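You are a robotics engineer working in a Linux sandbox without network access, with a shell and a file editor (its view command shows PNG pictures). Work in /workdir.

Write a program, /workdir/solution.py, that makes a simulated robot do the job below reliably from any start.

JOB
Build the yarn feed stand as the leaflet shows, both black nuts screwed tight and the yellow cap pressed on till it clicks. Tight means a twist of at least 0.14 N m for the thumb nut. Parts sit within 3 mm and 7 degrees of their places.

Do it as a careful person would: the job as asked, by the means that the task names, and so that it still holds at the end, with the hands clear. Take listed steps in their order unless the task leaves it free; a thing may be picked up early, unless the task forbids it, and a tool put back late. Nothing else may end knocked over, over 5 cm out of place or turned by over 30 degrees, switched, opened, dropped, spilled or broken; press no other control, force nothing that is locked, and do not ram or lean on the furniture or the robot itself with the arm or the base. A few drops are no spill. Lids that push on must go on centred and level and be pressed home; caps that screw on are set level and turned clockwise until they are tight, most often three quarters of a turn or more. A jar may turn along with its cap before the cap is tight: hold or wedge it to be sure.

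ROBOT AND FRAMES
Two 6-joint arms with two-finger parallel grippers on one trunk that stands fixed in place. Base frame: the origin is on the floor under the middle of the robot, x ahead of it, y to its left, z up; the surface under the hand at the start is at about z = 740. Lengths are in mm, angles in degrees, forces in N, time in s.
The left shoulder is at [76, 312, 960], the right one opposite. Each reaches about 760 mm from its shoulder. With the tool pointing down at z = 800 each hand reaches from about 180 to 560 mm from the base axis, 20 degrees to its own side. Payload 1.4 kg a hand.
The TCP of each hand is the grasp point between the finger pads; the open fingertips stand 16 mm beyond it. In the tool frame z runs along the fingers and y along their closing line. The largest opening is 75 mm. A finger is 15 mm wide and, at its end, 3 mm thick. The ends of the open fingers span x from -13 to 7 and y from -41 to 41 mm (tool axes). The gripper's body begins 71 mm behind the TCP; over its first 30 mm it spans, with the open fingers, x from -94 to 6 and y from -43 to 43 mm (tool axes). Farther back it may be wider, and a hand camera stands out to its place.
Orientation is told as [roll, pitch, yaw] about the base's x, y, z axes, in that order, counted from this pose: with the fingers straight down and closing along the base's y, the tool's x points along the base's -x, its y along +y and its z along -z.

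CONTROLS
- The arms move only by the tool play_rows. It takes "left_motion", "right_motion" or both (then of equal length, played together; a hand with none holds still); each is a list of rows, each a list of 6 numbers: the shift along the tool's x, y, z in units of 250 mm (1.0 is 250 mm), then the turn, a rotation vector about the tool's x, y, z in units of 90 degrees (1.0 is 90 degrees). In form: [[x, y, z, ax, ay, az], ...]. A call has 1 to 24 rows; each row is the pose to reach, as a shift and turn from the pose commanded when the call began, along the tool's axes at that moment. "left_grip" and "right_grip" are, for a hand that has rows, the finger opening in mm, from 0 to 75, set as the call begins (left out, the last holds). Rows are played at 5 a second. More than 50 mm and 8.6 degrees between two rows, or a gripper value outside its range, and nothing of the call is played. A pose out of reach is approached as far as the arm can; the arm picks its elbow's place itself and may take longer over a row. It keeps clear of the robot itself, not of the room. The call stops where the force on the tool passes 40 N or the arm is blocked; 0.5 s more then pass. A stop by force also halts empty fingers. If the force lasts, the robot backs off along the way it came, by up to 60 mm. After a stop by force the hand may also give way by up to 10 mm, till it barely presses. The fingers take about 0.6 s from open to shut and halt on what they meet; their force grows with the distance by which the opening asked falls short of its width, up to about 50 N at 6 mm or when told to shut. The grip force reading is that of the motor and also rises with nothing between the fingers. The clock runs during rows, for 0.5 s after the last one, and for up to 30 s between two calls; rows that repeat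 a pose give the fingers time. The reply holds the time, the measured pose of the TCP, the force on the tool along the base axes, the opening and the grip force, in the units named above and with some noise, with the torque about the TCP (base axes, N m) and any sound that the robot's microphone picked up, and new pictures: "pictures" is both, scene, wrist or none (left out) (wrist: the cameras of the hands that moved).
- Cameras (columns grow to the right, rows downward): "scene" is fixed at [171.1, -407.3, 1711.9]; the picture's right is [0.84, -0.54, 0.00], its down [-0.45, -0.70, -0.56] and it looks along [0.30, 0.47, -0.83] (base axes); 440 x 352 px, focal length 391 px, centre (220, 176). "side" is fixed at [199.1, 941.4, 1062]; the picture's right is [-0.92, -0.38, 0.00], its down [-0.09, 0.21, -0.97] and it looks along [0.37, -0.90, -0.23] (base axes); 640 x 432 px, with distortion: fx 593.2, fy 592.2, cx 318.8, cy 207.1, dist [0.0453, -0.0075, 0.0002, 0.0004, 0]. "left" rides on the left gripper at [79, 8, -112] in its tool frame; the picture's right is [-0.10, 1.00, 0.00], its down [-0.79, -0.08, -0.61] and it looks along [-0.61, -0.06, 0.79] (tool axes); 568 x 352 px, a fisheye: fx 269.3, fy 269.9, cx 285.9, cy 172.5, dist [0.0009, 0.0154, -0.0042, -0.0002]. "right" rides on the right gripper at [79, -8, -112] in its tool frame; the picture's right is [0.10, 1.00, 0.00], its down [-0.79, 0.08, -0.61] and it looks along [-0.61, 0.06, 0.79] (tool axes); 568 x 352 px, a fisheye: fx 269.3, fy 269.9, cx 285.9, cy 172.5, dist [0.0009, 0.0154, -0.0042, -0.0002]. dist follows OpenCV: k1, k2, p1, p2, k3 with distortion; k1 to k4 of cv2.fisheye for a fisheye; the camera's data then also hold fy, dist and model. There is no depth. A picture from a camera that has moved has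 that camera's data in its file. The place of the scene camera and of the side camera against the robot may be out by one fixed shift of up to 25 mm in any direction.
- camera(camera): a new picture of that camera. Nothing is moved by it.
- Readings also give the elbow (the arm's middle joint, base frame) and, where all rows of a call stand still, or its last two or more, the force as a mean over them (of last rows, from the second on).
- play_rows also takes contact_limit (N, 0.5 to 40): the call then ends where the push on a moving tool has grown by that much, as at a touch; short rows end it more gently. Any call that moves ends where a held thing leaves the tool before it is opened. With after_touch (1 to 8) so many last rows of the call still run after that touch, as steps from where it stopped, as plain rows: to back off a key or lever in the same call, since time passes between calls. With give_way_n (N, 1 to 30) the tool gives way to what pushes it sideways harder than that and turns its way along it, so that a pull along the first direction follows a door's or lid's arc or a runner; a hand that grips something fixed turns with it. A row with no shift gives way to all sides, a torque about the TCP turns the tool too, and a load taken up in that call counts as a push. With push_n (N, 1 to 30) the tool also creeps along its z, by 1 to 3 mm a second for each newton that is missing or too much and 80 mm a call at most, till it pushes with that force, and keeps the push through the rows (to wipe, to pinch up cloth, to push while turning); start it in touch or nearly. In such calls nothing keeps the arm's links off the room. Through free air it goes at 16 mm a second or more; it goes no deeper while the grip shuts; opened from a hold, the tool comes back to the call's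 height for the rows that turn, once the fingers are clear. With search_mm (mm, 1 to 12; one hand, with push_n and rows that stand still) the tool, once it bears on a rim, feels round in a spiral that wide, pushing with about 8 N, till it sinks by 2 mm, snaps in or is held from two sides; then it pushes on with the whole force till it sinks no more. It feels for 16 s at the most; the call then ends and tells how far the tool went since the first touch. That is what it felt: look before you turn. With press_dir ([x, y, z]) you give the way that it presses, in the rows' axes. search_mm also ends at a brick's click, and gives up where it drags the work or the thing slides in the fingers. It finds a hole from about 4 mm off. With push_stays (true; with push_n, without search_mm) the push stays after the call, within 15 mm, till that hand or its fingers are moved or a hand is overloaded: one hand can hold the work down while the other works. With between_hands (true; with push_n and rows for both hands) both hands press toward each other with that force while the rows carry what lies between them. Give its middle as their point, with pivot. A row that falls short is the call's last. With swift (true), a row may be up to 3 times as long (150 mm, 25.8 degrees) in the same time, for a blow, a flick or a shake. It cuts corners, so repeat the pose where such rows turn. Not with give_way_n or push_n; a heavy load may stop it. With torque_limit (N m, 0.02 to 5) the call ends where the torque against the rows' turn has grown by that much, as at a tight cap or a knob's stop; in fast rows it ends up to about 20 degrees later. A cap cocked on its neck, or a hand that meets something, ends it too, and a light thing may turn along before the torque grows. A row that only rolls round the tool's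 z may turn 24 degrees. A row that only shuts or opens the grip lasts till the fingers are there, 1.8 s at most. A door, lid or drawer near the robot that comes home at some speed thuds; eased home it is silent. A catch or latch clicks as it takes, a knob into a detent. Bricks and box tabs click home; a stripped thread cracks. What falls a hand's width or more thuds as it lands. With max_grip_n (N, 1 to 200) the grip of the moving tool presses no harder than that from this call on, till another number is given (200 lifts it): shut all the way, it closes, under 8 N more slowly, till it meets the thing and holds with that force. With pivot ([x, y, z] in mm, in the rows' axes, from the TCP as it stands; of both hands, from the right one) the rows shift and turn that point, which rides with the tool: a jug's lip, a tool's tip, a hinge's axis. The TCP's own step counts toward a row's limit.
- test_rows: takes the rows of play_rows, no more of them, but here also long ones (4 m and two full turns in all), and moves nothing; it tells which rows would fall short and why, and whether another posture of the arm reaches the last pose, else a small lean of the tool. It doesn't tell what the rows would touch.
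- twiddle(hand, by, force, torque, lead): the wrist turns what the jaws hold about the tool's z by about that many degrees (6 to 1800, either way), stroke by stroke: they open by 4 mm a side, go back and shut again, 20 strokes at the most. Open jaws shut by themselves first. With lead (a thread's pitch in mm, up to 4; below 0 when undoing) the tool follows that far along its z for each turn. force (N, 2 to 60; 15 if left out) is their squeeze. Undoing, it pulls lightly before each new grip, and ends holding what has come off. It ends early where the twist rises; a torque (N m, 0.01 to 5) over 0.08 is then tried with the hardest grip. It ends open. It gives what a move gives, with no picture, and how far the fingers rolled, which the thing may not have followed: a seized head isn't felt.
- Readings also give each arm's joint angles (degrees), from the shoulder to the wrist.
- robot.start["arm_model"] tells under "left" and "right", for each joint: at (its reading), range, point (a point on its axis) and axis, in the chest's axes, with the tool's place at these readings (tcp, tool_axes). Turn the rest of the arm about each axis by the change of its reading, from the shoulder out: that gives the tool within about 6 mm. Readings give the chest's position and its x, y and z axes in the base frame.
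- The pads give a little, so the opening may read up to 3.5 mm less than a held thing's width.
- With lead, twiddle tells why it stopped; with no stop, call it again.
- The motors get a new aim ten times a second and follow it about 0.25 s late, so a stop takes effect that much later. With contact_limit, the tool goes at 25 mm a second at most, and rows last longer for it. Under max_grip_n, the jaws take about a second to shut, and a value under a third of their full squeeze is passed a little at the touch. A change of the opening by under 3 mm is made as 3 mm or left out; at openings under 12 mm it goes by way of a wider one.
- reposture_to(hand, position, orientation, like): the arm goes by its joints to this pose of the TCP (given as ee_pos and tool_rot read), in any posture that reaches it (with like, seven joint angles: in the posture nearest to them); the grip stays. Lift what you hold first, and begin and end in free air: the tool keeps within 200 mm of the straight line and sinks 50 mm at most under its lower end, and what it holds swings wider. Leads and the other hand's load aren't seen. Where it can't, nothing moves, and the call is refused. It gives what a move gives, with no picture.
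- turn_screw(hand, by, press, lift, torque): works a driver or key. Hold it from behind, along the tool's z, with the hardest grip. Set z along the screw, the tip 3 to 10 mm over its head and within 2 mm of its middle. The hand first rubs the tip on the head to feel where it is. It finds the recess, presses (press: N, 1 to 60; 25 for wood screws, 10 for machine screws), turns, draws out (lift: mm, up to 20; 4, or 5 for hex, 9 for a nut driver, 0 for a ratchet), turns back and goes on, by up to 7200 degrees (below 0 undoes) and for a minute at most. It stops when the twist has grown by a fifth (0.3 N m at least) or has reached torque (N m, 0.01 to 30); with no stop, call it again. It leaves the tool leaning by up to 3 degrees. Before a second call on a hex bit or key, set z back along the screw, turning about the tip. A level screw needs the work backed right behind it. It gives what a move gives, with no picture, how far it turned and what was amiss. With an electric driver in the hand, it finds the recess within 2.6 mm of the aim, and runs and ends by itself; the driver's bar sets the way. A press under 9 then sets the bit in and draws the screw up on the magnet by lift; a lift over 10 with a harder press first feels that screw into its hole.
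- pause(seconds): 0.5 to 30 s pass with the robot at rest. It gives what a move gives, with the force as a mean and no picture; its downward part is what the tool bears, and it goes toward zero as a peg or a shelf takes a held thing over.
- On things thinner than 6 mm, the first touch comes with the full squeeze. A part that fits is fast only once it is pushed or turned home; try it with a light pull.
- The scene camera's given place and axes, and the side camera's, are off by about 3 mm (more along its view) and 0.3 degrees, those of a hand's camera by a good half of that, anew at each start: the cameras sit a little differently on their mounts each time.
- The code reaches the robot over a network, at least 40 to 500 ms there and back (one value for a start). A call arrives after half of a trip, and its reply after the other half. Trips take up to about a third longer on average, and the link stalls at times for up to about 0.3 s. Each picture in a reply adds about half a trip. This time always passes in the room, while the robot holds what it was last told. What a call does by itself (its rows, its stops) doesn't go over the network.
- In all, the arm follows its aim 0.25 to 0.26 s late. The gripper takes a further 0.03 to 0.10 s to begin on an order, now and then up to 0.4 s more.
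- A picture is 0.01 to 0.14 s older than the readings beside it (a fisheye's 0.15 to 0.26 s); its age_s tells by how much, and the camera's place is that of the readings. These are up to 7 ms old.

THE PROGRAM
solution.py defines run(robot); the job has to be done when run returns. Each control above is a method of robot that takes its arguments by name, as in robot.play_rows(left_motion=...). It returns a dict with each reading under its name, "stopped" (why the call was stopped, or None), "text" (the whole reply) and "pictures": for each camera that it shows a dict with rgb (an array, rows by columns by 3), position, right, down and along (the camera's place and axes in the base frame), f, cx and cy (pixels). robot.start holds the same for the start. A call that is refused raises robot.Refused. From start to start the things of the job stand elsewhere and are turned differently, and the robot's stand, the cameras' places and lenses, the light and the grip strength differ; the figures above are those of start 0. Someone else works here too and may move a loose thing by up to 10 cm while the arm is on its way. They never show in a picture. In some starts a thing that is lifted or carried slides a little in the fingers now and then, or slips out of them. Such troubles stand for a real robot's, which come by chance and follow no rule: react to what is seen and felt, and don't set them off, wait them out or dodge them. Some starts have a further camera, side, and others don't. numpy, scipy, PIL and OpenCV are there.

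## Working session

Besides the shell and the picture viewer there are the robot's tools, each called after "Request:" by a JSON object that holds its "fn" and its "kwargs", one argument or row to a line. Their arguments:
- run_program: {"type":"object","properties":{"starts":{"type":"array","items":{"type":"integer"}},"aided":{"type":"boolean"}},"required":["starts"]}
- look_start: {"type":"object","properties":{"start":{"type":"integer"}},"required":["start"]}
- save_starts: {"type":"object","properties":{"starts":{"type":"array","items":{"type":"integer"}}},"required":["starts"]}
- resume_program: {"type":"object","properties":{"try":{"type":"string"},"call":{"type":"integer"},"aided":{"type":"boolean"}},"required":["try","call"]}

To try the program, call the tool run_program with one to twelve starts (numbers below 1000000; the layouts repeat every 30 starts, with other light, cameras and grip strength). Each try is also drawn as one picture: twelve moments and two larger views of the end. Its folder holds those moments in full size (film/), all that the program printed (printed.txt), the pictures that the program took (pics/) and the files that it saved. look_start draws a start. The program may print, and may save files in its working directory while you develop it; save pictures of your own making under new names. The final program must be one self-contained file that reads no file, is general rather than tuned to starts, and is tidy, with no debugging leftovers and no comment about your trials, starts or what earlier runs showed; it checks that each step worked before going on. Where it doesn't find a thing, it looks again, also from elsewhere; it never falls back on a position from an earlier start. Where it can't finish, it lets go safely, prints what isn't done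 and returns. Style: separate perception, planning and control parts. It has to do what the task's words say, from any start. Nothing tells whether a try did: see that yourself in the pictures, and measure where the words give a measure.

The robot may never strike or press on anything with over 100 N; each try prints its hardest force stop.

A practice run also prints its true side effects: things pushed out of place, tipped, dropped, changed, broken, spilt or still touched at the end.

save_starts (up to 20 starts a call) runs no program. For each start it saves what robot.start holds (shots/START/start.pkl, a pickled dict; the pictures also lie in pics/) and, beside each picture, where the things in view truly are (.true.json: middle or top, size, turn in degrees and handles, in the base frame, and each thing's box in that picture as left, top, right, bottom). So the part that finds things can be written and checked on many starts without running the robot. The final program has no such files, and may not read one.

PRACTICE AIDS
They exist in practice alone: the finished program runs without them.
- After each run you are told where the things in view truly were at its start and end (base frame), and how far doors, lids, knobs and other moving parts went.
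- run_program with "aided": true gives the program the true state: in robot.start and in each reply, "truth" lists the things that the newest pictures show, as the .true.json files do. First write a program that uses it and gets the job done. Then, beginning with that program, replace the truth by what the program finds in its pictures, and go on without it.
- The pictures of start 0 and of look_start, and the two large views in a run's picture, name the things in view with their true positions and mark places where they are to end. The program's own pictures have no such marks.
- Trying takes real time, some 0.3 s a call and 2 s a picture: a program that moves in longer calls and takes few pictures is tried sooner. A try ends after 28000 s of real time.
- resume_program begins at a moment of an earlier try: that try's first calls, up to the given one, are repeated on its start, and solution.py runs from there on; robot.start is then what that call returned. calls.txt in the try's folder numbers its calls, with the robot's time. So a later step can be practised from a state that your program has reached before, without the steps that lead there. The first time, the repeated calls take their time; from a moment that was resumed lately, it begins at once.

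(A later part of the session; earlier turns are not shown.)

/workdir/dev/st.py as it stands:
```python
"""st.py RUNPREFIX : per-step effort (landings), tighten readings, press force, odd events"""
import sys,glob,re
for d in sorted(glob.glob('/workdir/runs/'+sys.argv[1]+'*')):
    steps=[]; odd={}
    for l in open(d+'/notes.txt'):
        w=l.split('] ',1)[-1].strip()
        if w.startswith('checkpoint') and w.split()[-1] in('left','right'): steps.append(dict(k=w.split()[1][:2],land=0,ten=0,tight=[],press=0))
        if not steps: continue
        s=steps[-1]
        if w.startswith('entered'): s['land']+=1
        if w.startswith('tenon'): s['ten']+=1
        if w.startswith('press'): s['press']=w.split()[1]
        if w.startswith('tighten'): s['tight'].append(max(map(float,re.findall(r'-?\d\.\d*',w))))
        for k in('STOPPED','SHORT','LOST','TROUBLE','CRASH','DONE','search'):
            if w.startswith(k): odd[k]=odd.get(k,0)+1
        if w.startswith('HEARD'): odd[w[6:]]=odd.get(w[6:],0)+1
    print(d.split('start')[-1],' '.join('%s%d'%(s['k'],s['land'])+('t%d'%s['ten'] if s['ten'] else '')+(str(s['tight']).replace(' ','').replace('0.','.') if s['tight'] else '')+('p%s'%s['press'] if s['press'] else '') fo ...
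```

Request:
{"fn": "run_program", "kwargs": {
  "starts": [1028,1029,1026,1020,313,314,315,316,317,318,319,320],
  "aided": true
}}

```text
start 1028: the program ran to its end; ended at 1570 s after 635 calls; force stops 0; side effects: none; picture: runs/031_start1028/film.png
truly, at the start (base frame, mm): feed stand base middle [496.0, 31.0, 779.0], turned -91.0 degrees; tension disc middle [420.0, 313.0, 752.0], turned -121.0 degrees; wax ring middle [364.0, 218.0, 754.0], turned -121.0 degrees; brass weight middle [449.0, 360.0, 753.0], turned -121.0 degrees; cone seat middle [555.0, 212.0, 745.0], turned -110.0 degrees; yarn cone middle [702.0, -240.0, 785.0], turned -119.0 degrees; tension disc middle [360.0, -222.0, 752.0], turned -87.0 degrees; wax ring middle [355.0, -112.0, 754.0], turned -87.0 degrees; brass weight middle [363.0, -277.0, 753.0], turned -87.0 degrees; cone seat middle [450.0, -194.0, 745.0], turned -110.0 degrees; yarn cone middle [633.0, 205.0, 785.0], turned -91.0 degrees; square mast middle [734.0, -106.0, 837.0], turned -125.0 degrees; guide bar middle [607.0, 385.0, 747.0], turned -101.0 degrees; thumb nut middle [392.0, 266.0, 754.0], turned -121.0 degrees; thumb nut middle [357.0, -167.0, 754.0], turned -87.0 degrees; mast cap middle [492.0, -297.0, 748.0], turned -53.0 degrees
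truly, at the end (base frame, mm): feed stand base middle [496.0, 31.0, 779.0], turned -91.0 degrees; tension disc middle [456.0, 76.0, 770.0], turned -171.0 degrees; wax ring middle [456.0, 77.0, 781.0], turned -147.0 degrees; brass weight middle [457.0, 77.0, 792.0], turned -157.0 degrees; cone seat middle [532.0, 121.0, 759.0], turned -122.0 degrees; yarn cone middle [533.0, 121.0, 810.0], turned -81.0 degrees; tension disc middle [455.0, -14.0, 770.0], turned -69.0 degrees; wax ring middle [456.0, -13.0, 781.0], turned -90.0 degrees; brass weight middle [455.0, -14.0, 792.0], turned -70.0 degrees; cone seat middle [530.0, -60.0, 759.0], turned -93.0 degrees; yarn cone middle [528.0, -60.0, 810.0], turned -123.0 degrees; square mast middle [531.0, 31.0, 845.0], turned 179.0 degrees; guide bar middle [531.0, 31.0, 921.0], turned 89.0 degrees; thumb nut middle [456.0, 77.0, 808.0], turned -119.0 degrees; thumb nut middle [455.0, -13.0, 808.0], turned -63.0 degrees; mast cap middle [531.0, 31.0, 936.0], turned -27.0 degrees

start 1029: the program ran to its end; ended at 1527 s after 650 calls; force stops 0; side effects: none; picture: runs/031_start1029/film.png
truly, at the start (base frame, mm): feed stand base middle [491.0, 85.0, 779.0], turned -87.0 degrees; tension disc middle [352.0, 370.0, 752.0], turned -89.0 degrees; wax ring middle [353.0, 260.0, 754.0], turned -89.0 degrees; brass weight middle [351.0, 425.0, 753.0], turned -89.0 degrees; cone seat middle [635.0, 188.0, 745.0], turned -79.0 degrees; yarn cone middle [700.0, -220.0, 785.0], turned -61.0 degrees; tension disc middle [395.0, -228.0, 752.0], turned -90.0 degrees; wax ring middle [395.0, -118.0, 754.0], turned -90.0 degrees; brass weight middle [395.0, -283.0, 753.0], turned -90.0 degrees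; cone seat middle [613.0, -118.0, 745.0], turned -65.0 degrees; yarn cone middle [611.0, 350.0, 785.0], turned -114.0 degrees; square mast middle [713.0, -51.0, 837.0], turned -59.0 degrees; guide bar middle [471.0, 426.0, 747.0], turned -110.0 degrees; thumb nut middle [352.0, 315.0, 754.0], turned -89.0 degrees; thumb nut middle [395.0, -173.0, 754.0], turned -90.0 degrees; mast cap middle [546.0, -261.0, 748.0], turned -103.0 degrees
truly, at the end (base frame, mm): feed stand base middle [491.0, 85.0, 779.0], turned -87.0 degrees; tension disc middle [448.0, 127.0, 770.0], turned -130.0 degrees; wax ring middle [449.0, 127.0, 781.0], turned -110.0 degrees; brass weight middle [448.0, 128.0, 792.0], turned -131.0 degrees; cone seat middle [522.0, 176.0, 759.0], turned -68.0 degrees; yarn cone middle [523.0, 177.0, 810.0], turned -21.0 degrees; tension disc middle [454.0, 38.0, 770.0], turned -54.0 degrees; wax ring middle [453.0, 37.0, 781.0], turned -81.0 degrees; brass weight middle [453.0, 37.0, 792.0], turned -37.0 degrees; cone seat middle [530.0, -4.0, 759.0], turned -55.0 degrees; yarn cone middle [529.0, -4.0, 810.0], turned -156.0 degrees; square mast middle [526.0, 87.0, 845.0], turned -87.0 degrees; guide bar middle [526.0, 86.0, 921.0], turned 93.0 degrees; thumb nut middle [449.0, 128.0, 808.0], turned -100.0 degrees; thumb nut middle [453.0, 38.0, 808.0], turned -30.0 degrees; mast cap middle [526.0, 87.0, 936.0], turned -64.0 degrees

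start 1026: the program ran to its end; ended at 1740 s after 703 calls; force stops 0; side effects: none; picture: runs/031_start1026/film.png
truly, at the start (base frame, mm): feed stand base middle [524.0, 36.0, 779.0], turned -88.0 degrees; tension disc middle [366.0, 278.0, 752.0], turned -76.0 degrees; wax ring middle [393.0, 172.0, 754.0], turned -76.0 degrees; brass weight middle [353.0, 332.0, 753.0], turned -76.0 degrees; cone seat middle [559.0, 217.0, 745.0], turned -96.0 degrees; yarn cone middle [757.0, -216.0, 785.0], turned -108.0 degrees; tension disc middle [378.0, -288.0, 752.0], turned -99.0 degrees; wax ring middle [396.0, -179.0, 754.0], turned -99.0 degrees; brass weight middle [369.0, -342.0, 753.0], turned -99.0 degrees; cone seat middle [562.0, -199.0, 745.0], turned -85.0 degrees; yarn cone middle [643.0, 241.0, 785.0], turned -92.0 degrees; square mast middle [711.0, -98.0, 837.0], turned -88.0 degrees; guide bar middle [497.0, 385.0, 747.0], turned -106.0 degrees; thumb nut middle [380.0, 225.0, 754.0], turned -76.0 degrees; thumb nut middle [387.0, -234.0, 754.0], turned -99.0 degrees; mast cap middle [517.0, -286.0, 748.0], turned -69.0 degrees
truly, at the end (base frame, mm): feed stand base middle [524.0, 36.0, 779.0], turned -88.0 degrees; tension disc middle [482.0, 80.0, 770.0], turned -91.0 degrees; wax ring middle [483.0, 80.0, 781.0], turned -92.0 degrees; brass weight middle [483.0, 80.0, 792.0], turned -113.0 degrees; cone seat middle [556.0, 128.0, 759.0], turned -102.0 degrees; yarn cone middle [557.0, 128.0, 810.0], turned -74.0 degrees; tension disc middle [486.0, -10.0, 770.0], turned -74.0 degrees; wax ring middle [486.0, -11.0, 781.0], turned -100.0 degrees; brass weight middle [486.0, -11.0, 792.0], turned -52.0 degrees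; cone seat middle [562.0, -53.0, 759.0], turned -90.0 degrees; yarn cone middle [561.0, -52.0, 810.0], turned -128.0 degrees; square mast middle [559.0, 38.0, 845.0], turned -88.0 degrees; guide bar middle [559.0, 38.0, 921.0], turned 93.0 degrees; thumb nut middle [482.0, 80.0, 808.0], turned -70.0 degrees; thumb nut middle [486.0, -10.0, 808.0], turned -90.0 degrees; mast cap middle [559.0, 38.0, 936.0], turned -45.0 degrees
red cone: a pose is out of the right arm's reach
red cone: the right arm did not finish a move: stopped in row 8 (right hand): the arm was blocked; the commanded pose is now the measured one
guide bar: the guide bar is not where it was

start 1020: the program ran to its end; ended at 1652 s after 660 calls; force stops 0; side effects: fs bar is still touched; picture: runs/031_start1020/film.png
truly, at the start (base frame, mm): feed stand base middle [494.0, 27.0, 779.0], turned -89.0 degrees; tension disc middle [480.0, 360.0, 752.0], turned -96.0 degrees; wax ring middle [469.0, 250.0, 754.0], turned -96.0 degrees; brass weight middle [486.0, 414.0, 753.0], turned -96.0 degrees; cone seat middle [590.0, 250.0, 745.0], turned -100.0 degrees; yarn cone middle [734.0, -234.0, 785.0], turned -63.0 degrees; tension disc middle [488.0, -258.0, 752.0], turned -90.0 degrees; wax ring middle [488.0, -148.0, 754.0], turned -90.0 degrees; brass weight middle [488.0, -313.0, 753.0], turned -90.0 degrees; cone seat middle [606.0, -158.0, 745.0], turned -90.0 degrees; yarn cone middle [650.0, 165.0, 785.0], turned -128.0 degrees; square mast middle [735.0, -97.0, 837.0], turned -106.0 degrees; guide bar middle [593.0, 416.0, 747.0], turned -96.0 degrees; thumb nut middle [475.0, 305.0, 754.0], turned -96.0 degrees; thumb nut middle [488.0, -203.0, 754.0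], turned -90.0 degrees; mast cap middle [431.0, -228.0, 748.0], turned -71.0 degrees
truly, at the end (base frame, mm): feed stand base middle [494.0, 27.0, 779.0], turned -89.0 degrees; tension disc middle [453.0, 71.0, 770.0], turned -142.0 degrees; wax ring middle [453.0, 71.0, 781.0], turned -113.0 degrees; brass weight middle [453.0, 71.0, 792.0], turned -134.0 degrees; cone seat middle [527.0, 118.0, 759.0], turned -121.0 degrees; yarn cone middle [527.0, 118.0, 810.0], turned -31.0 degrees; tension disc middle [455.0, -19.0, 770.0], turned -76.0 degrees; wax ring middle [454.0, -20.0, 781.0], turned -71.0 degrees; brass weight middle [454.0, -19.0, 792.0], turned -47.0 degrees; cone seat middle [530.0, -63.0, 759.0], turned -69.0 degrees; yarn cone middle [530.0, -63.0, 810.0], turned -156.0 degrees; square mast middle [529.0, 27.0, 846.0], turned -89.0 degrees; guide bar middle [364.0, -299.0, 956.0], turned -1.0 degrees; thumb nut middle [453.0, 71.0, 808.0], turned -116.0 degrees; thumb nut middle [455.0, -19.0, 808.0], turned -44.0 degrees; mast cap middle [431.0, -228.0, 748.0], turned -71.0 degrees
guide bar: the guide bar cannot be brought to its place with this grip
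guide bar: the guide bar cannot be brought to its place with this grip
guide bar: the guide bar cannot be brought to its place with this grip
guide bar: the guide bar cannot be brought to its place with this grip
guide bar: the guide bar cannot be brought to its place with this grip
guide bar: the guide bar cannot be brought to its place with this grip
guide bar: the guide bar cannot be brought to its place with this grip
guide bar: the guide bar cannot be brought to its place with this grip
guide bar: the guide bar cannot be brought to its place with this grip
guide bar: the guide bar cannot be brought to its place with this grip
guide bar: the guide bar cannot be brought to its place with this grip
guide bar: the guide bar cannot be brought to its place with this grip
GAVE UP the guide bar could not be fitted

start 313: the program ran to its end; ended at 1808 s after 667 calls; force stops 0; side effects: none; picture: runs/031_start313/film.png
truly, at the start (base frame, mm): feed stand base middle [507.0, 27.0, 779.0], turned -89.0 degrees; tension disc middle [388.0, 336.0, 752.0], turned -87.0 degrees; wax ring middle [393.0, 226.0, 754.0], turned -87.0 degrees; brass weight middle [385.0, 391.0, 753.0], turned -87.0 degrees; cone seat middle [513.0, 251.0, 745.0], turned -98.0 degrees; yarn cone middle [706.0, -261.0, 785.0], turned -66.0 degrees; tension disc middle [365.0, -177.0, 752.0], turned -98.0 degrees; wax ring middle [379.0, -67.0, 754.0], turned -98.0 degrees; brass weight middle [358.0, -231.0, 753.0], turned -98.0 degrees; cone seat middle [662.0, -42.0, 745.0], turned -81.0 degrees; yarn cone middle [637.0, 234.0, 785.0], turned -75.0 degrees; square mast middle [677.0, -131.0, 837.0], turned -75.0 degrees; guide bar middle [575.0, 393.0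, 747.0], turned -89.0 degrees; thumb nut middle [390.0, 281.0, 754.0], turned -87.0 degrees; thumb nut middle [372.0, -122.0, 754.0], turned -98.0 degrees; mast cap middle [505.0, -285.0, 748.0], turned -64.0 degrees
truly, at the end (base frame, mm): feed stand base middle [507.0, 27.0, 779.0], turned -89.0 degrees; tension disc middle [466.0, 72.0, 770.0], turned -122.0 degrees; wax ring middle [466.0, 72.0, 781.0], turned -106.0 degrees; brass weight middle [466.0, 72.0, 792.0], turned -129.0 degrees; cone seat middle [540.0, 118.0, 759.0], turned -110.0 degrees; yarn cone middle [542.0, 118.0, 810.0], turned -29.0 degrees; tension disc middle [467.0, -18.0, 770.0], turned -75.0 degrees; wax ring middle [467.0, -18.0, 781.0], turned -99.0 degrees; brass weight middle [467.0, -18.0, 792.0], turned -77.0 degrees; cone seat middle [543.0, -62.0, 759.0], turned -62.0 degrees; yarn cone middle [541.0, -62.0, 810.0], turned -107.0 degrees; square mast middle [541.0, 28.0, 845.0], turned -89.0 degrees; guide bar middle [541.0, 28.0, 921.0], turned 91.0 degrees; thumb nut middle [466.0, 72.0, 808.0], turned -87.0 degrees; thumb nut middle [467.0, -18.0, 808.0], turned -70.0 degrees; mast cap middle [541.0, 28.0, 936.0], turned -36.0 degrees
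red cone: the right arm did not finish a move: stopped in row 7 (right hand): the held thing left the tool; the commanded pose is now the measured one

start 314: the program ran to its end; ended at 1649 s after 653 calls; force stops 0; side effects: none; picture: runs/031_start314/film.png
truly, at the start (base frame, mm): feed stand base middle [505.0, 30.0, 779.0], turned -90.0 degrees; tension disc middle [419.0, 314.0, 752.0], turned -91.0 degrees; wax ring middle [418.0, 204.0, 754.0], turned -91.0 degrees; brass weight middle [420.0, 369.0, 753.0], turned -91.0 degrees; cone seat middle [642.0, 150.0, 745.0], turned -113.0 degrees; yarn cone middle [644.0, -244.0, 785.0], turned -108.0 degrees; tension disc middle [362.0, -135.0, 752.0], turned -72.0 degrees; wax ring middle [329.0, -30.0, 754.0], turned -72.0 degrees; brass weight middle [379.0, -187.0, 753.0], turned -72.0 degrees; cone seat middle [459.0, -163.0, 745.0], turned -94.0 degrees; yarn cone middle [636.0, 292.0, 785.0], turned -78.0 degrees; square mast middle [685.0, -139.0, 837.0], turned -95.0 degrees; guide bar middle [495.0, 300.0, 747.0], turned -86.0 degrees; thumb nut middle [418.0, 259.0, 754.0], turned -91.0 degrees; thumb nut middle [345.0, -82.0, 754.0], turned -72.0 degrees; mast cap middle [601.0, -177.0, 748.0], turned -52.0 degrees
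truly, at the end (base frame, mm): feed stand base middle [505.0, 30.0, 779.0], turned -90.0 degrees; tension disc middle [464.0, 75.0, 770.0], turned -131.0 degrees; wax ring middle [464.0, 75.0, 781.0], turned -110.0 degrees; brass weight middle [465.0, 75.0, 792.0], turned -131.0 degrees; cone seat middle [540.0, 119.0, 759.0], turned -112.0 degrees; yarn cone middle [540.0, 119.0, 810.0], turned -78.0 degrees; tension disc middle [465.0, -16.0, 770.0], turned -72.0 degrees; wax ring middle [464.0, -15.0, 781.0], turned -83.0 degrees; brass weight middle [465.0, -15.0, 792.0], turned -50.0 degrees; cone seat middle [540.0, -61.0, 759.0], turned -84.0 degrees; yarn cone middle [539.0, -61.0, 810.0], turned -119.0 degrees; square mast middle [540.0, 30.0, 845.0], turned -90.0 degrees; guide bar middle [539.0, 30.0, 921.0], turned 90.0 degrees; thumb nut middle [465.0, 75.0, 808.0], turned -85.0 degrees; thumb nut middle [465.0, -15.0, 808.0], turned -47.0 degrees; mast cap middle [540.0, 30.0, 936.0], turned -31.0 degrees

start 315: the program ran to its end; ended at 1584 s after 620 calls; force stops 0; side effects: none; picture: runs/031_start315/film.png
truly, at the start (base frame, mm): feed stand base middle [546.0, 27.0, 779.0], turned -92.0 degrees; tension disc middle [388.0, 314.0, 752.0], turned -85.0 degrees; wax ring middle [398.0, 205.0, 754.0], turned -85.0 degrees; brass weight middle [383.0, 369.0, 753.0], turned -85.0 degrees; cone seat middle [641.0, 216.0, 745.0], turned -91.0 degrees; yarn cone middle [684.0, -214.0, 785.0], turned -97.0 degrees; tension disc middle [360.0, -186.0, 752.0], turned -96.0 degrees; wax ring middle [370.0, -76.0, 754.0], turned -96.0 degrees; brass weight middle [354.0, -240.0, 753.0], turned -96.0 degrees; cone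 seat middle [570.0, -160.0, 745.0], turned -75.0 degrees; yarn cone middle [543.0, 294.0, 785.0], turned -61.0 degrees; square mast middle [712.0, -112.0, 837.0], turned -87.0 degrees; guide bar middle [461.0, 327.0, 747.0], turned -90.0 degrees; thumb nut middle [393.0, 259.0, 754.0], turned -85.0 degrees; thumb nut middle [365.0, -131.0, 754.0], turned -96.0 degrees; mast cap middle [449.0, -176.0, 748.0], turned -52.0 degrees
truly, at the end (base frame, mm): feed stand base middle [546.0, 27.0, 779.0], turned -92.0 degrees; tension disc middle [507.0, 73.0, 770.0], turned -120.0 degrees; wax ring middle [507.0, 73.0, 781.0], turned -99.0 degrees; brass weight middle [507.0, 73.0, 792.0], turned -121.0 degrees; cone seat middle [584.0, 116.0, 759.0], turned -104.0 degrees; yarn cone middle [584.0, 115.0, 810.0], turned -70.0 degrees; tension disc middle [505.0, -17.0, 770.0], turned -84.0 degrees; wax ring middle [505.0, -17.0, 781.0], turned -99.0 degrees; brass weight middle [504.0, -17.0, 792.0], turned -68.0 degrees; cone seat middle [578.0, -65.0, 759.0], turned -68.0 degrees; yarn cone middle [578.0, -65.0, 810.0], turned -94.0 degrees; square mast middle [581.0, 26.0, 845.0], turned -92.0 degrees; guide bar middle [580.0, 25.0, 921.0], turned -92.0 degrees; thumb nut middle [507.0, 73.0, 808.0], turned -75.0 degrees; thumb nut middle [504.0, -17.0, 808.0], turned -59.0 degrees; mast cap middle [581.0, 26.0, 936.0], turned -36.0 degrees

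start 316: the program ran to its end; ended at 1480 s after 637 calls; force stops 0; side effects: none; picture: runs/031_start316/film.png
truly, at the start (base frame, mm): feed stand base middle [516.0, 29.0, 779.0], turned -94.0 degrees; tension disc middle [404.0, 350.0, 752.0], turned -84.0 degrees; wax ring middle [416.0, 240.0, 754.0], turned -84.0 degrees; brass weight middle [398.0, 404.0, 753.0], turned -84.0 degrees; cone seat middle [643.0, 148.0, 745.0], turned -89.0 degrees; yarn cone middle [626.0, -297.0, 785.0], turned -124.0 degrees; tension disc middle [443.0, -286.0, 752.0], turned -111.0 degrees; wax ring middle [484.0, -184.0, 754.0], turned -111.0 degrees; brass weight middle [423.0, -337.0, 753.0], turned -111.0 degrees; cone seat middle [567.0, -171.0, 745.0], turned -102.0 degrees; yarn cone middle [640.0, 276.0, 785.0], turned -74.0 degrees; square mast middle [674.0, -140.0, 837.0], turned -115.0 degrees; guide bar middle [537.0, 385.0, 747.0], turned -76.0 degrees; thumb nut middle [410.0, 295.0, 754.0], turned -84.0 degrees; thumb nut middle [464.0, -235.0, 754.0], turned -111.0 degrees; mast cap middle [555.0, -280.0, 748.0], turned -80.0 degrees
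truly, at the end (base frame, mm): feed stand base middle [516.0, 29.0, 779.0], turned -94.0 degrees; tension disc middle [479.0, 77.0, 770.0], turned -117.0 degrees; wax ring middle [478.0, 77.0, 781.0], turned -98.0 degrees; brass weight middle [479.0, 77.0, 792.0], turned -120.0 degrees; cone seat middle [557.0, 117.0, 759.0], turned -83.0 degrees; yarn cone middle [557.0, 117.0, 810.0], turned -90.0 degrees; tension disc middle [472.0, -13.0, 770.0], turned -87.0 degrees; wax ring middle [472.0, -12.0, 781.0], turned -86.0 degrees; brass weight middle [472.0, -12.0, 792.0], turned -70.0 degrees; cone seat middle [545.0, -63.0, 759.0], turned -77.0 degrees; yarn cone middle [545.0, -64.0, 810.0], turned -110.0 degrees; square mast middle [550.0, 27.0, 845.0], turned 176.0 degrees; guide bar middle [550.0, 27.0, 921.0], turned -93.0 degrees; thumb nut middle [479.0, 77.0, 808.0], turned -107.0 degrees; thumb nut middle [473.0, -13.0, 808.0], turned -64.0 degrees; mast cap middle [550.0, 27.0, 936.0], turned -44.0 degrees
cone seat: the cone seat is not where it was

start 317: the program ran to its end; ended at 1602 s after 661 calls; force stops 0; side effects: none; picture: runs/031_start317/film.png
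truly, at the start (base frame, mm): feed stand base middle [511.0, 30.0, 779.0], turned -93.0 degrees; tension disc middle [356.0, 289.0, 752.0], turned -82.0 degrees; wax ring middle [371.0, 180.0, 754.0], turned -82.0 degrees; brass weight middle [348.0, 343.0, 753.0], turned -82.0 degrees; cone seat middle [645.0, 84.0, 745.0], turned -98.0 degrees; yarn cone middle [779.0, -136.0, 785.0], turned -91.0 degrees; tension disc middle [357.0, -179.0, 752.0], turned -98.0 degrees; wax ring middle [373.0, -70.0, 754.0], turned -98.0 degrees; brass weight middle [349.0, -234.0, 753.0], turned -98.0 degrees; cone seat middle [515.0, -164.0, 745.0], turned -109.0 degrees; yarn cone middle [639.0, 188.0, 785.0], turned -96.0 degrees; square mast middle [660.0, -163.0, 837.0], turned -116.0 degrees; guide bar middle [631.0, 406.0, 747.0], turned -86.0 degrees; thumb nut middle [363.0, 235.0, 754.0], turned -82.0 degrees; thumb nut middle [365.0, -125.0, 754.0], turned -98.0 degrees; mast cap middle [484.0, -239.0, 748.0], turned -105.0 degrees
truly, at the end (base frame, mm): feed stand base middle [511.0, 30.0, 779.0], turned -93.0 degrees; tension disc middle [474.0, 77.0, 770.0], turned -96.0 degrees; wax ring middle [474.0, 78.0, 781.0], turned -106.0 degrees; brass weight middle [474.0, 77.0, 792.0], turned -114.0 degrees; cone seat middle [551.0, 118.0, 759.0], turned -71.0 degrees; yarn cone middle [550.0, 117.0, 810.0], turned -65.0 degrees; tension disc middle [468.0, -13.0, 770.0], turned -89.0 degrees; wax ring middle [468.0, -13.0, 781.0], turned -106.0 degrees; brass weight middle [469.0, -13.0, 792.0], turned -71.0 degrees; cone seat middle [541.0, -62.0, 759.0], turned -103.0 degrees; yarn cone middle [541.0, -63.0, 810.0], turned -121.0 degrees; square mast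 middle [546.0, 28.0, 845.0], turned -93.0 degrees; guide bar middle [546.0, 28.0, 921.0], turned 87.0 degrees; thumb nut middle [474.0, 77.0, 808.0], turned -79.0 degrees; thumb nut middle [469.0, -13.0, 808.0], turned -72.0 degrees; mast cap middle [546.0, 28.0, 936.0], turned -79.0 degrees
cone seat: the cone seat is not where it was

start 318: the program ran to its end; ended at 1577 s after 623 calls; force stops 0; side effects: none; picture: runs/031_start318/film.png
truly, at the start (base frame, mm): feed stand base middle [501.0, 28.0, 779.0], turned -87.0 degrees; tension disc middle [412.0, 333.0, 752.0], turned -58.0 degrees; wax ring middle [470.0, 239.0, 754.0], turned -58.0 degrees; brass weight middle [383.0, 380.0, 753.0], turned -58.0 degrees; cone seat middle [570.0, 216.0, 745.0], turned -93.0 degrees; yarn cone middle [633.0, -251.0, 785.0], turned -128.0 degrees; tension disc middle [466.0, -263.0, 752.0], turned -87.0 degrees; wax ring middle [460.0, -153.0, 754.0], turned -87.0 degrees; brass weight middle [469.0, -318.0, 753.0], turned -87.0 degrees; cone seat middle [542.0, -185.0, 745.0], turned -87.0 degrees; yarn cone middle [653.0, 175.0, 785.0], turned -57.0 degrees; square mast middle [676.0, -99.0, 837.0], turned -125.0 degrees; guide bar middle [583.0, 379.0, 747.0], turned -65.0 degrees; thumb nut middle [441.0, 286.0, 754.0], turned -58.0 degrees; thumb nut middle [463.0, -208.0, 754.0], turned -87.0 degrees; mast cap middle [529.0, -264.0, 748.0], turned -78.0 degrees
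truly, at the end (base frame, mm): feed stand base middle [501.0, 28.0, 779.0], turned -87.0 degrees; tension disc middle [459.0, 71.0, 770.0], turned -92.0 degrees; wax ring middle [459.0, 71.0, 781.0], turned -75.0 degrees; brass weight middle [459.0, 72.0, 792.0], turned -97.0 degrees; cone seat middle [532.0, 120.0, 759.0], turned -97.0 degrees; yarn cone middle [533.0, 120.0, 810.0], turned -91.0 degrees; tension disc middle [464.0, -19.0, 770.0], turned -60.0 degrees; wax ring middle [463.0, -19.0, 781.0], turned -62.0 degrees; brass weight middle [464.0, -19.0, 792.0], turned -61.0 degrees; cone seat middle [541.0, -60.0, 759.0], turned -81.0 degrees; yarn cone middle [540.0, -61.0, 810.0], turned -82.0 degrees; square mast middle [536.0, 30.0, 845.0], turned -177.0 degrees; guide bar middle [536.0, 30.0, 921.0], turned -87.0 degrees; thumb nut middle [459.0, 71.0, 808.0], turned -76.0 degrees; thumb nut middle [463.0, -19.0, 808.0], turned -41.0 degrees; mast cap middle [536.0, 30.0, 936.0], turned -49.0 degrees
red cone: the right arm did not finish a move: stopped in row 6 (right hand): the held thing left the tool; the commanded pose is now the measured one

start 319: the program ran to its end; ended at 1600 s after 677 calls; force stops 0; side effects: none; picture: runs/031_start319/film.png
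truly, at the start (base frame, mm): feed stand base middle [509.0, 33.0, 779.0], turned -87.0 degrees; tension disc middle [451.0, 342.0, 752.0], turned -108.0 degrees; wax ring middle [416.0, 237.0, 754.0], turned -108.0 degrees; brass weight middle [468.0, 394.0, 753.0], turned -108.0 degrees; cone seat middle [563.0, 214.0, 745.0], turned -89.0 degrees; yarn cone middle [683.0, -240.0, 785.0], turned -122.0 degrees; tension disc middle [395.0, -264.0, 752.0], turned -113.0 degrees; wax ring middle [438.0, -163.0, 754.0], turned -113.0 degrees; brass weight middle [374.0, -315.0, 753.0], turned -113.0 degrees; cone seat middle [585.0, -201.0, 745.0], turned -93.0 degrees; yarn cone middle [640.0, 195.0, 785.0], turned -76.0 degrees; square mast middle [701.0, -129.0, 837.0], turned -121.0 degrees; guide bar middle [561.0, 384.0, 747.0], turned -83.0 degrees; thumb nut middle [433.0, 289.0, 754.0], turned -108.0 degrees; thumb nut middle [417.0, -214.0, 754.0], turned -113.0 degrees; mast cap middle [547.0, -276.0, 748.0], turned -77.0 degrees
truly, at the end (base frame, mm): feed stand base middle [509.0, 33.0, 779.0], turned -87.0 degrees; tension disc middle [466.0, 75.0, 770.0], turned -142.0 degrees; wax ring middle [466.0, 75.0, 781.0], turned -135.0 degrees; brass weight middle [467.0, 75.0, 792.0], turned -158.0 degrees; cone seat middle [539.0, 124.0, 759.0], turned -95.0 degrees; yarn cone middle [540.0, 125.0, 810.0], turned -88.0 degrees; tension disc middle [472.0, -15.0, 770.0], turned -96.0 degrees; wax ring middle [472.0, -15.0, 781.0], turned -90.0 degrees; brass weight middle [472.0, -15.0, 792.0], turned -69.0 degrees; cone seat middle [550.0, -56.0, 759.0], turned -79.0 degrees; yarn cone middle [550.0, -56.0, 810.0], turned -115.0 degrees; square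 mast middle [544.0, 35.0, 845.0], turned -177.0 degrees; guide bar middle [544.0, 35.0, 921.0], turned 94.0 degrees; thumb nut middle [467.0, 75.0, 808.0], turned -110.0 degrees; thumb nut middle [472.0, -15.0, 808.0], turned -68.0 degrees; mast cap middle [544.0, 35.0, 936.0], turned -44.0 degrees
blue cone: the left arm did not finish a move: stopped in row 6 (left hand): the held thing left the tool; the commanded pose is now the measured one

start 320: the program ran to its end; ended at 1547 s after 656 calls; force stops 0; side effects: none; picture: runs/031_start320/film.png
truly, at the start (base frame, mm): feed stand base middle [504.0, 31.0, 779.0], turned -96.0 degrees; tension disc middle [433.0, 344.0, 752.0], turned -77.0 degrees; wax ring middle [458.0, 237.0, 754.0], turned -77.0 degrees; brass weight middle [420.0, 398.0, 753.0], turned -77.0 degrees; cone seat middle [548.0, 220.0, 745.0], turned -75.0 degrees; yarn cone middle [697.0, -226.0, 785.0], turned -80.0 degrees; tension disc middle [455.0, -267.0, 752.0], turned -75.0 degrees; wax ring middle [427.0, -160.0, 754.0], turned -75.0 degrees; brass weight middle [469.0, -320.0, 753.0], turned -75.0 degrees; cone seat middle [646.0, -90.0, 745.0], turned -90.0 degrees; yarn cone middle [664.0, 240.0, 785.0], turned -105.0 degrees; square mast middle [747.0, -111.0, 837.0], turned -107.0 degrees; guide bar middle [570.0, 394.0, 747.0], turned -96.0 degrees; thumb nut middle [445.0, 291.0, 754.0], turned -77.0 degrees; thumb nut middle [441.0, -213.0, 754.0], turned -75.0 degrees; mast cap middle [583.0, -264.0, 748.0], turned -122.0 degrees
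truly, at the end (base frame, mm): feed stand base middle [504.0, 31.0, 779.0], turned -96.0 degrees; tension disc middle [469.0, 81.0, 770.0], turned -112.0 degrees; wax ring middle [469.0, 80.0, 781.0], turned -92.0 degrees; brass weight middle [469.0, 81.0, 792.0], turned -105.0 degrees; cone seat middle [549.0, 116.0, 759.0], turned -81.0 degrees; yarn cone middle [550.0, 117.0, 810.0], turned -46.0 degrees; tension disc middle [459.0, -9.0, 770.0], turned -30.0 degrees; wax ring middle [460.0, -9.0, 781.0], turned -43.0 degrees; brass weight middle [459.0, -9.0, 792.0], turned -27.0 degrees; cone seat middle [530.0, -62.0, 759.0], turned -75.0 degrees; yarn cone middle [529.0, -63.0, 810.0], turned -141.0 degrees; square mast middle [539.0, 28.0, 845.0], turned -96.0 degrees; guide bar middle [539.0, 27.0, 921.0], turned 84.0 degrees; thumb nut middle [469.0, 80.0, 808.0], turned -93.0 degrees; thumb nut middle [460.0, -9.0, 808.0], turned -29.0 degrees; mast cap middle [539.0, 28.0, 936.0], turned -87.0 degrees
brass weight: the right arm did not finish a move: stopped in row 7 (right hand): the held thing left the tool; the commanded pose is now the measured one
```

```bash
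cd /workdir; rm -rf tmp/src_031; cp -r src tmp/src_031; awk '/checkpoint mast/{f=1} f' runs/031_start1020/notes.txt | cut -c1-170 | head -70; ls runs/031_start1020 | grep ck_ | tr '\n' ' '; python3 dev/st.py 031
```

```text
[564 1368] checkpoint mast right
[564 1368] taker [np.float64(3.4), np.float64(inf)]
[564 1368] plan right mast 75
[571 1389] take mast [-5.18  0.37  0.07]
[573 1394] take mast [-2.72  0.29  1.37]
[575 1399] take mast [ 4.69 -1.25 -0.4 ]
[577 1403] take mast [ 1.87 -2.26  0.69]
[579 1406]   shut True 17.5 [116.67   0.77  27.69]
[580 1408]   lifted [-0.21 -0.5   7.61] [0.02 0.04 0.06]
[583 1412]   lifted [-0.02  1.77 24.78] [-0.2   0.15  0.16]
[586 1418]   lifted [-0.44  0.25 38.61] [-0.25 -0.14  0.08]
[590 1430] held mast True True [115.62   0.68  29.13] 17.5 0.7
[592 1435] held mast True True [115.95   0.64  29.05] 17.5 0.42
[594 1440]    entered? [-0.43 -0.47] 4.5 4.8 [-1.18 -1.27 -0.79]
[595 1442]    lower [-0.57 -1.21 13.38] [0.2  0.62 0.51]
[596 1444]    lower [0.18 0.3  0.15] [-0.13  0.25  0.35]
[598 1447] held mast True True [116.07   0.43  28.92] 17.5 0.51
[598 1447] check on [-0.11  0.09  0.62]
[602 1452] confirm True [ 0.14 -0.16  0.37] 0.4
[602 1452] checkpoint guide bar left
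[602 1452] taker [np.float64(1.4)]
[602 1452] plan left guide bar 20
[609 1473] take guide bar [-0.04 -2.94 -2.19]
[611 1478] take guide bar [-1.21 -4.18 -5.55]
[613 1482] take guide bar [-1.76 -3.82 -3.71]
[615 1487] take guide bar [-4.06 -3.42 -4.81]
[618 1492]   shut True 23.5 [-14.3   -0.2   23.16]
[621 1496]   lifted [-1.55 -0.6  16.37] [-0.29 -0.01  0.05]
[621 1496] meeting [420. 180. 950.] -40 [38.31 -3.42  6.45 -1.55 -0.27  0.27]
[625 1513] held guide bar True True [-14.26  -0.04  23.24] 23.5 0.41
[627 1517]   reach [ -0.73   0.64 -25.66] [-0.02  0.24  0.03]
[629 1520]   reach [-1.18  1.44 -1.18] [ 0.19  0.01 -0.18]
[630 1522]   shut 12.9
[633 1526] held guide bar True True [-33.88   6.68  17.12] 12.9 0.45
[633 1526] TROUBLE the guide bar cannot be brought to its place with this grip
[635 1530] TROUBLE the guide bar cannot be brought to its place with this grip
[637 1539] TROUBLE the guide bar cannot be brought to its place with this grip
[639 1548] TROUBLE the guide bar cannot be brought to its place with this grip
[641 1557] TROUBLE the guide bar cannot be brought to its place with this grip
[643 1566] TROUBLE the guide bar cannot be brought to its place with this grip
[645 1576] TROUBLE the guide bar cannot be brought to its place with this grip
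[647 1585] TROUBLE the guide bar cannot be brought to its place with this grip
[649 1594] TROUBLE the guide bar cannot be brought to its place with this grip
[651 1603] TROUBLE the guide bar cannot be brought to its place with this grip
[653 1613] TROUBLE the guide bar cannot be brought to its place with this grip
[655 1622] TROUBLE the guide bar cannot be brought to its place with this grip
[655 1622] TROUBLE the guide bar could not be fitted
ck_101.pkl ck_126.pkl ck_151.pkl ck_176.pkl ck_202.pkl ck_226.pkl ck_340.pkl ck_450.pkl ck_481.pkl ck_508.pkl ck_536.pkl ck_564.pkl ck_602.pkl ck_79.pkl 1020 te1 te1 wa1 wa1 br1 br1 th7[.43] th4[.32] co4 co1 re1 bl2 ma1 gu0 TROUB:13
1026 te1 te1 wa1 wa1 br1 br1 th1[.31] th2[.25,.33] co1 co1 re1 bl1 ma1 gu1t2 ca4p16 TROUB:3 STOPP:1 LOST:1 searc:1 snap:1 DONE:1
1028 te1 te1 wa1 wa1 br1 br1 th1[.34] th2[.08,.3] co2 co1 re1 bl1 ma2 gu1t1 ca2p12 snap:1 DONE:1
1029 te1 te1 wa4 wa1 br4 br1 th7[.29] th1[.1,.31] co1 co1 re1 bl1 ma1 gu1t1 ca3p12 STOPP:7 snap:1 DONE:1
313 te1 te1 wa1 wa1 br1 br1 th4[.39] th4[.34] co1 co1 re1 bl1 ma1 gu1t1 ca21p10 LOST:2 STOPP:1 thud:1 TROUB:1 searc:1 snap:1 DONE:1
314 te1 te1 wa1 wa1 br1 br1 th13[.3] th4[.1,.39] co1 co1 re1 bl1 ma1 gu1t3 ca12p14 snap:1 DONE:1
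315 te1 te1 wa1 wa2 br1 br1 th2[.29] th2[.3] co1 co1 re1 bl1 ma2 gu1t1 ca2p14 snap:1 DONE:1
316 te1 te1 wa1 wa1 br1 br1 th7[.41] th3[.07,.29] co1 co1 re1 bl1 ma1 gu1t3 ca2p10 LOST:1 TROUB:1 snap:1 DONE:1
317 te1 te1 wa1 wa1 br1 br1 th1[.29] th4[.34] co1 co1 re1 bl1 ma2 gu4t6 ca6p18 LOST:1 TROUB:1 snap:1 DONE:1
318 te1 te1 wa1 wa1 br1 br2 th1[.34] th1[.31] co1 co1 re1 bl2 ma1 gu1t1 ca2p18 STOPP:1 thud:1 TROUB:1 LOST:1 searc:1 snap:1 DONE:1
319 te1 te1 wa1 wa1 br1 br1 th1[.26,.31] th2[.11,.37] co1 co1 re1 bl1 ma1 gu1t2 ca15p18 STOPP:1 TROUB:1 LOST:1 searc:1 snap:1 DONE:1
320 te1 te1 wa1 wa1 br1 br1 th4[.35] th3[.09,.35] co5 co1 re2 bl1 ma2 gu1t1 ca2p14 STOPP:1 TROUB:1 LOST:2 searc:2 snap:1 DONE:1
```

```bash
cd /workdir && cat dev/knock.py | head -30; python3 dev/knock.py 031 2>&1 | cut -c1-220 | head -50
```

```text
"""knock.py RUNPREFIX... : things that moved while another kind was being worked on, or before they were gripped"""
import sys,glob,pickle,re,numpy as np
NAME={'yarn cone':'cone','square mast':'mast','mast cap':'cap','feed stand base':'base'}
for d in sorted(f for p in sys.argv[1:] for f in glob.glob('/workdir/runs/'+p+'*')):
    try: S,L=pickle.load(open(d+'/log.pkl','rb'))
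    except Exception: continue
    notes=[(int(m[1]),m[2]) for l in open(d+'/notes.txt') if (m:=re.match(r'\[(\d+) \d+\] +(.*)',l))]
    prev=[]; out=[]
    for i,(n,k,r) in enumerate(L,1):
        step=[w for c,w in notes if c<i and w.startswith('checkpoint')]; step=step[-1][11:] if step else ''
        plan=[w for c,w in notes if c<i and w.startswith('plan')]; step+=' '+(plan[-1] if plan and 'mast' in plan[-1] and 'red' in step else '')
        last=[w for c,w in notes if c<i and not w.startswith(('shifted','FOUND','LOST'))]; last=last[-1].split()[0] if last else ''
        now=[(NAME.get(t['name'],t['name']),np.array(t['centre']),t.get('tilt',0)) for t in r.get('truth') or [] if 'centre' in t]
        for nm,c,tilt in now:
            old=[(np.linalg.norm(c-c0),t0) for n0,c0,t0 in prev if n0==nm]
            if not old or min(old)[0]>60: continue
            dist,t0=min(old); mine=nm in step and not(nm=='cone' and 'seat' in step)
            early=mine and last in('plan','take','checkpoint','taker','search','verify') and not any(k.get(s+'_grip')==0 for s in('left','right'))
            if (dist>2.5 or abs(tilt-t0)>3) and (not mine or early): out.append('%d[%s/%s] %s %.0f t%d'%(i,step[:5],last[:4],nm[:5],dist,tilt))
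        if now: prev=now
    if out: print(d.split('/')[-1].replace('_start',' '),'; '.join(out)[:330])
031 1026 652[guide/chec] guide 11 t1; 682[cap h/chec] cap 7 t3; 683[cap h/ente] guide 4 t2; 685[cap h/ente] guide 4 t0; 698[cap h/pres] guide 5 t0
031 1028 591[guide/chec] guide 11 t1; 621[cap h/chec] guide 4 t1; 621[cap h/chec] cap 5 t3; 622[cap h/ente] guide 5 t1
031 1029 604[guide/chec] guide 13 t1; 635[cap h/chec] guide 4 t2; 637[cap h/ente] mast 3 t0; 637[cap h/ente] guide 6 t0
031 313 587[guide/chec] guide 8 t2; 617[cap h/chec] guide 6 t2; 617[cap h/chec] cap 3 t3; 620[cap h/ente] mast 3 t0; 620[cap h/ente] guide 6 t0; 622[cap h/held] mast 3 t2; 622[cap h/held] guide 6 t2; 625[cap h/ente] mast
031 314 590[guide/chec] guide 10 t1; 621[cap h/chec] guide 3 t1; 621[cap h/chec] cap 5 t3; 624[cap h/ente] mast 3 t0; 624[cap h/ente] guide 6 t0; 626[cap h/held] guide 4 t1; 629[cap h/ente] mast 3 t0; 629[cap h/ente] gui
031 315 574[guide/chec] guide 9 t1; 605[cap h/chec] cap 3 t3; 615[cap h/pres] guide 4 t0
031 316 434[cone /plan] cone  53 t0; 591[guide/chec] guide 10 t2; 622[cap h/chec] guide 3 t1; 622[cap h/chec] cap 5 t3; 630[cap h/pres] guide 3 t0
031 317 590[guide/chec] guide 3 t0; 608[guide/teno] mast 3 t1; 636[cap h/chec] mast 3 t2; 636[cap h/chec] guide 5 t2; 639[cap h/ente] mast 3 t0; 639[cap h/ente] guide 5 t0; 641[cap h/held] guide 4 t2; 643[cap h/ente] gui
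031 318 576[guide/chec] guide 10 t1; 604[cap h/chec] cap 4 t2; 616[cap h/pres] guide 4 t0
031 319 603[guide/chec] guide 11 t2; 608[guide/rub] mast 3 t0; 636[cap h/chec] mast 3 t2; 636[cap h/chec] guide 5 t2; 636[cap h/chec] cap 3 t3; 639[cap h/ente] mast 4 t0; 639[cap h/ente] guide 6 t0; 643[cap h/ente] guide
031 320 610[guide/chec] guide 9 t1; 640[cap h/chec] cap 6 t2
```

```bash
cd /workdir && cat dev/ov.py; cat tmp/dbgr.py | head -20; cat tmp/t2.py
```

```text
"""ov.py RUN FROMCK CALL[:side][@x,y,w] ... : replays run from checkpoint and draws the model after each of these calls -> tmp/m.png"""
import sys,glob,pickle,os,time,io
os.environ['OMP_NUM_THREADS']=os.environ['OPENBLAS_NUM_THREADS']='1'
import numpy as np,cv2
d=sorted(glob.glob('/workdir/runs/'+sys.argv[1]+'*'))[-1]
S,LOG=pickle.load(open(d+'/log.pkl','rb'))
G={}; os.makedirs('/tmp/rp',exist_ok=True); os.chdir('/tmp/rp')
exec(compile(open(os.environ.get('SOL',d+'/solution.py')).read(),'solution.py','exec'),G)
ck=int(sys.argv[2]); first=int(open(d+'/first.txt').read()) if os.path.exists(d+'/first.txt') else 0; G['REPLAY']=True
want=[]
for a in sys.argv[3:]:
    a,_,c=a.partition('@'); n,_,s=a.partition(':'); want.append((int(n),s,[int(v) for v in c.split(',')] if c else None))
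class End(BaseException): pass
class Fake:
    class Refused(Exception): pass
    start=S; n=at=max(ck,first)
    def __getattr__(s,name):
        def f(**k):
            while k.get('pictures') and s.n-first<len(LOG) and not LOG[s.n-first][1].get('pictures'): s.n+=1
            if s.n>=max(w[0] for w in want) or s.n-first>=len(LOG): raise End
            if k.get('pictures') or not LOG[s.n-first][1].get('pictures'): s.n+=1
            s.at=s.n; return LOG[s.n-first-1][2]
        return f
if ck:
    import zlib,base64
    G['CKPT']=base64.b64encode(zlib.compress(open(d+'/ck_%d.pkl'%ck,'rb').read()))
ims=[]; fake=Fake()
W=G['World']; sv=W.survey; acc=W.accept
def accept(self,thing,m):
    b=thing.pose; acc(self,thing,m)
    if any(w[0]==fake.n for w in want): print(fake.n,m.view.hand.side,thing.kind,'share %.2f %.2f len %d sur %.0f'%(m.edge_share,m.colour_share,m.length,getattr(m,'surprise',0)),'moved',(G['untwist'](G['invert'](b)@thing.pose)*[1,1,1,57,57,57]).round(1))
W.accept=accept
def survey(self,views):
    r=sv(self,views)
    for view,(n,s,c) in [(v,w) for w in want for v in views]:
        if n==fake.n and s in('',view.hand.side[0]):
            im=(np.clip(view.rgb/1.9,0,1)**.8*255).astype(np.uint8)[...,::-1]
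            x,y,w=c or (284,176,568); h=w*352//568; sc=640/w
            x,y=567-x,351-y
            M=np.array([[-sc,0,320+sc*x],[0,-sc,198+sc*y]]); big=cv2.warpAffine(im,M,(640,396),flags=cv2.INTER_CUBIC)
            for t in self.things:
                if t.known:
                    cam=view.hand.camera; fr=G['invert'](cam)@t.pose
                    others=[(G['invert'](p)@cam,so) for p,so in self.solids([t])+[q for h_ in self.hands.values() for q in h_.solids()]]
                    m=G['Match'](view,t.shape,fr,None,others)
                    for p in view.project(G['apply'](fr,m.edges[:,:3])):
                        cv2.circle(big,tuple((M@np.r_[p,1]*8).astype(int)),6,{True:(0,255,255),False:(0,0,255),None:(255,0,255)}[r.get(t)],-1,cv2.LINE_AA,3)
            cv2.putText(big,'%d %s'%(n,view.hand.side),(5,18),0,.6,(0,255,255),2); ims.append(big)
    return r
W.survey=survey
G.update(S0=S,L0=LOG,ck0=ck,first0=first)
if os.environ.get('PRE'): exec(os.environ['PRE'],G)
try: G['run'](fake)
except End: pass
cols=2
while len(ims)%cols: ims.append(ims[0]*0)
if ims: cv2.imwrite('/workdir/tmp/m.png',np.vstack([np.hstack(ims[i:i+cols]) for i in range(0,len(ims),cols)]))
if os.environ.get('POST'): G['LOG']=LOG; exec(os.environ['POST'],G)
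_rt=Planner.route
def _r(self,goal):
    c=_rt(self,goal)
    path=self.steps([self.hand.joints,*c],12,4*DEG)
    print('ROUTE',CUR[0].n,self.hand.side,'opening',self.hand.opening,'corners',len(c),'spare %.1f'%self.spare_room([self.hand.joints,*c]))
    print(np.degrees(c).round(0))
    g=self.clearance(path); g2=self.clearance(path,60.); p=self.hand.tool_at(path)[:,:3,3]
    for i in range(max(0,len(path)-22),len(path),2): print('   ',p[i].round(0),'%.0f %.0f'%(g[i],g2[i]))
    print('mast',self.world.one('mast').pose[:3,3])
    return c
Planner.route=_r
"""offline planning over all layouts from the truths"""
import sys,pickle,json,glob,time
sys.path.insert(0,'/workdir/dev')
from lib import *
np.set_printoptions(precision=2,suppress=True,linewidth=200)
def truths(i):
    out={}
    for f in glob.glob(f'/workdir/shots/{i}/pics/*.true.json'):
        for t in json.load(open(f))['things']: out[(t['name'],tuple(t['centre']))]=t
    return list(out.values())
class R: pass
def setup(i):
    r=R(); r.start=pickle.load(open(f'/workdir/shots/{i}/start.pkl','rb')); j=Job(r); w=j.world
    for t in truths(i):
        k={'feed stand base':'base','square mast':'mast','mast cap':'cap'}.get(t['name'],t['name'])
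        if k=='yarn cone': k='red cone' if t['centre'][1]<0 else 'blue cone'
        th=[x for x in w.all(k) if not x.known]
        if th: th[0].put(None,upright([*t['centre'][:2],t['foot_top_z'][0]],t['yaw']*DEG),spread(.1,0))
    m=w.one('mast')
    if m.known: w.one('block').put(None,m.pose@shift(z=-6),spread(.1,0))
    return j
def hold(arm,thing,grip):
    q=arm.plan.solve(shift(z=30)@thing.pose@grip)[0]; arm.hand.joints=q
    thing.put(arm.hand,invert(grip),spread(.1,0))
if __name__=='__main__':
  for i in map(int,sys.argv[1:]) if sys.argv[1:] else range(30):
    j=setup(i); w=j.world; out=[]; t0=time.time()
    for kind,side,place,fit in j.steps:
        c=[t for t in w.all(kind) if t.loose()]
        if not c: out.append('no '+kind); continue
        th=max(c,key=lambda t:t.pose[1,3]*j.arms[side].plan.outward); arm=j.arms[side]; h=handling_of(th)
        for a in j.arms.values(): a.hand.joints=a.plan.home()
        if kind in('thumb nut','mast','guide bar','cap','red cone'):
            g,cost=arm.plan.grasp(th,h,None if kind=='guide bar' else place)
            s='%s %.1f t%d'%(kind.split()[-1],cost,round(np.arccos(-g[2,2])/DEG))
            if kind=='thumb nut':
                hold(arm,th,g)
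                try: _,a,b=arm.plan.stroke(place.frame(place.mouth),[g],h.opening); s+=' %d'%round((a-b)/DEG)
                except Trouble: s+=' X'
                th.put(place.carrier,shift(*place.at,place.rest),spread(.1,0)); th.fitted=True
                gg,a,b=arm.plan.stroke(place.frame(place.rest),h.grips,h.opening); s+=' (t%d %d)'%(round(np.arccos(-gg[2,2])/DEG),round((a-b)/DEG))
            if kind=='guide bar':
                sk=askew(g,th.shape); tip=apply(g,FINGERTIP); s+=' sk%d at%d'%(round(sk/DEG),tip[0])
                g=shift(tip[0],0,0)@upright([0,0,0],-sk)@shift(-tip[0],0,0)@g; hold(arm,th,g); arm.hand.opening=23
                try:
                    f,gr=j.arms['right'].plan.meeting(arm.plan,th,BAR_BY_FACES,place); s+=' meet%s y%d'%(f[:3,3].astype(int),round(yaw_of(f)/DEG))
                    th.put(j.arms['right'].hand,invert(gr),spread(.1,0))
                    s+=' pl %.1f'%j.arms['right'].plan.placing_cost(j.arms['right'].plan.turned(th.shape,place.frame(place.rest)),[gr],place,40).min()
                except Trouble as e: s+=' X'
            out.append(s)
        th.put(place.carrier,shift(*place.at,place.rest),spread(.1,0)); th.fitted=True
    print(i,' | '.join(out),'%.0fs'%(time.time()-t0),flush=True)
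```

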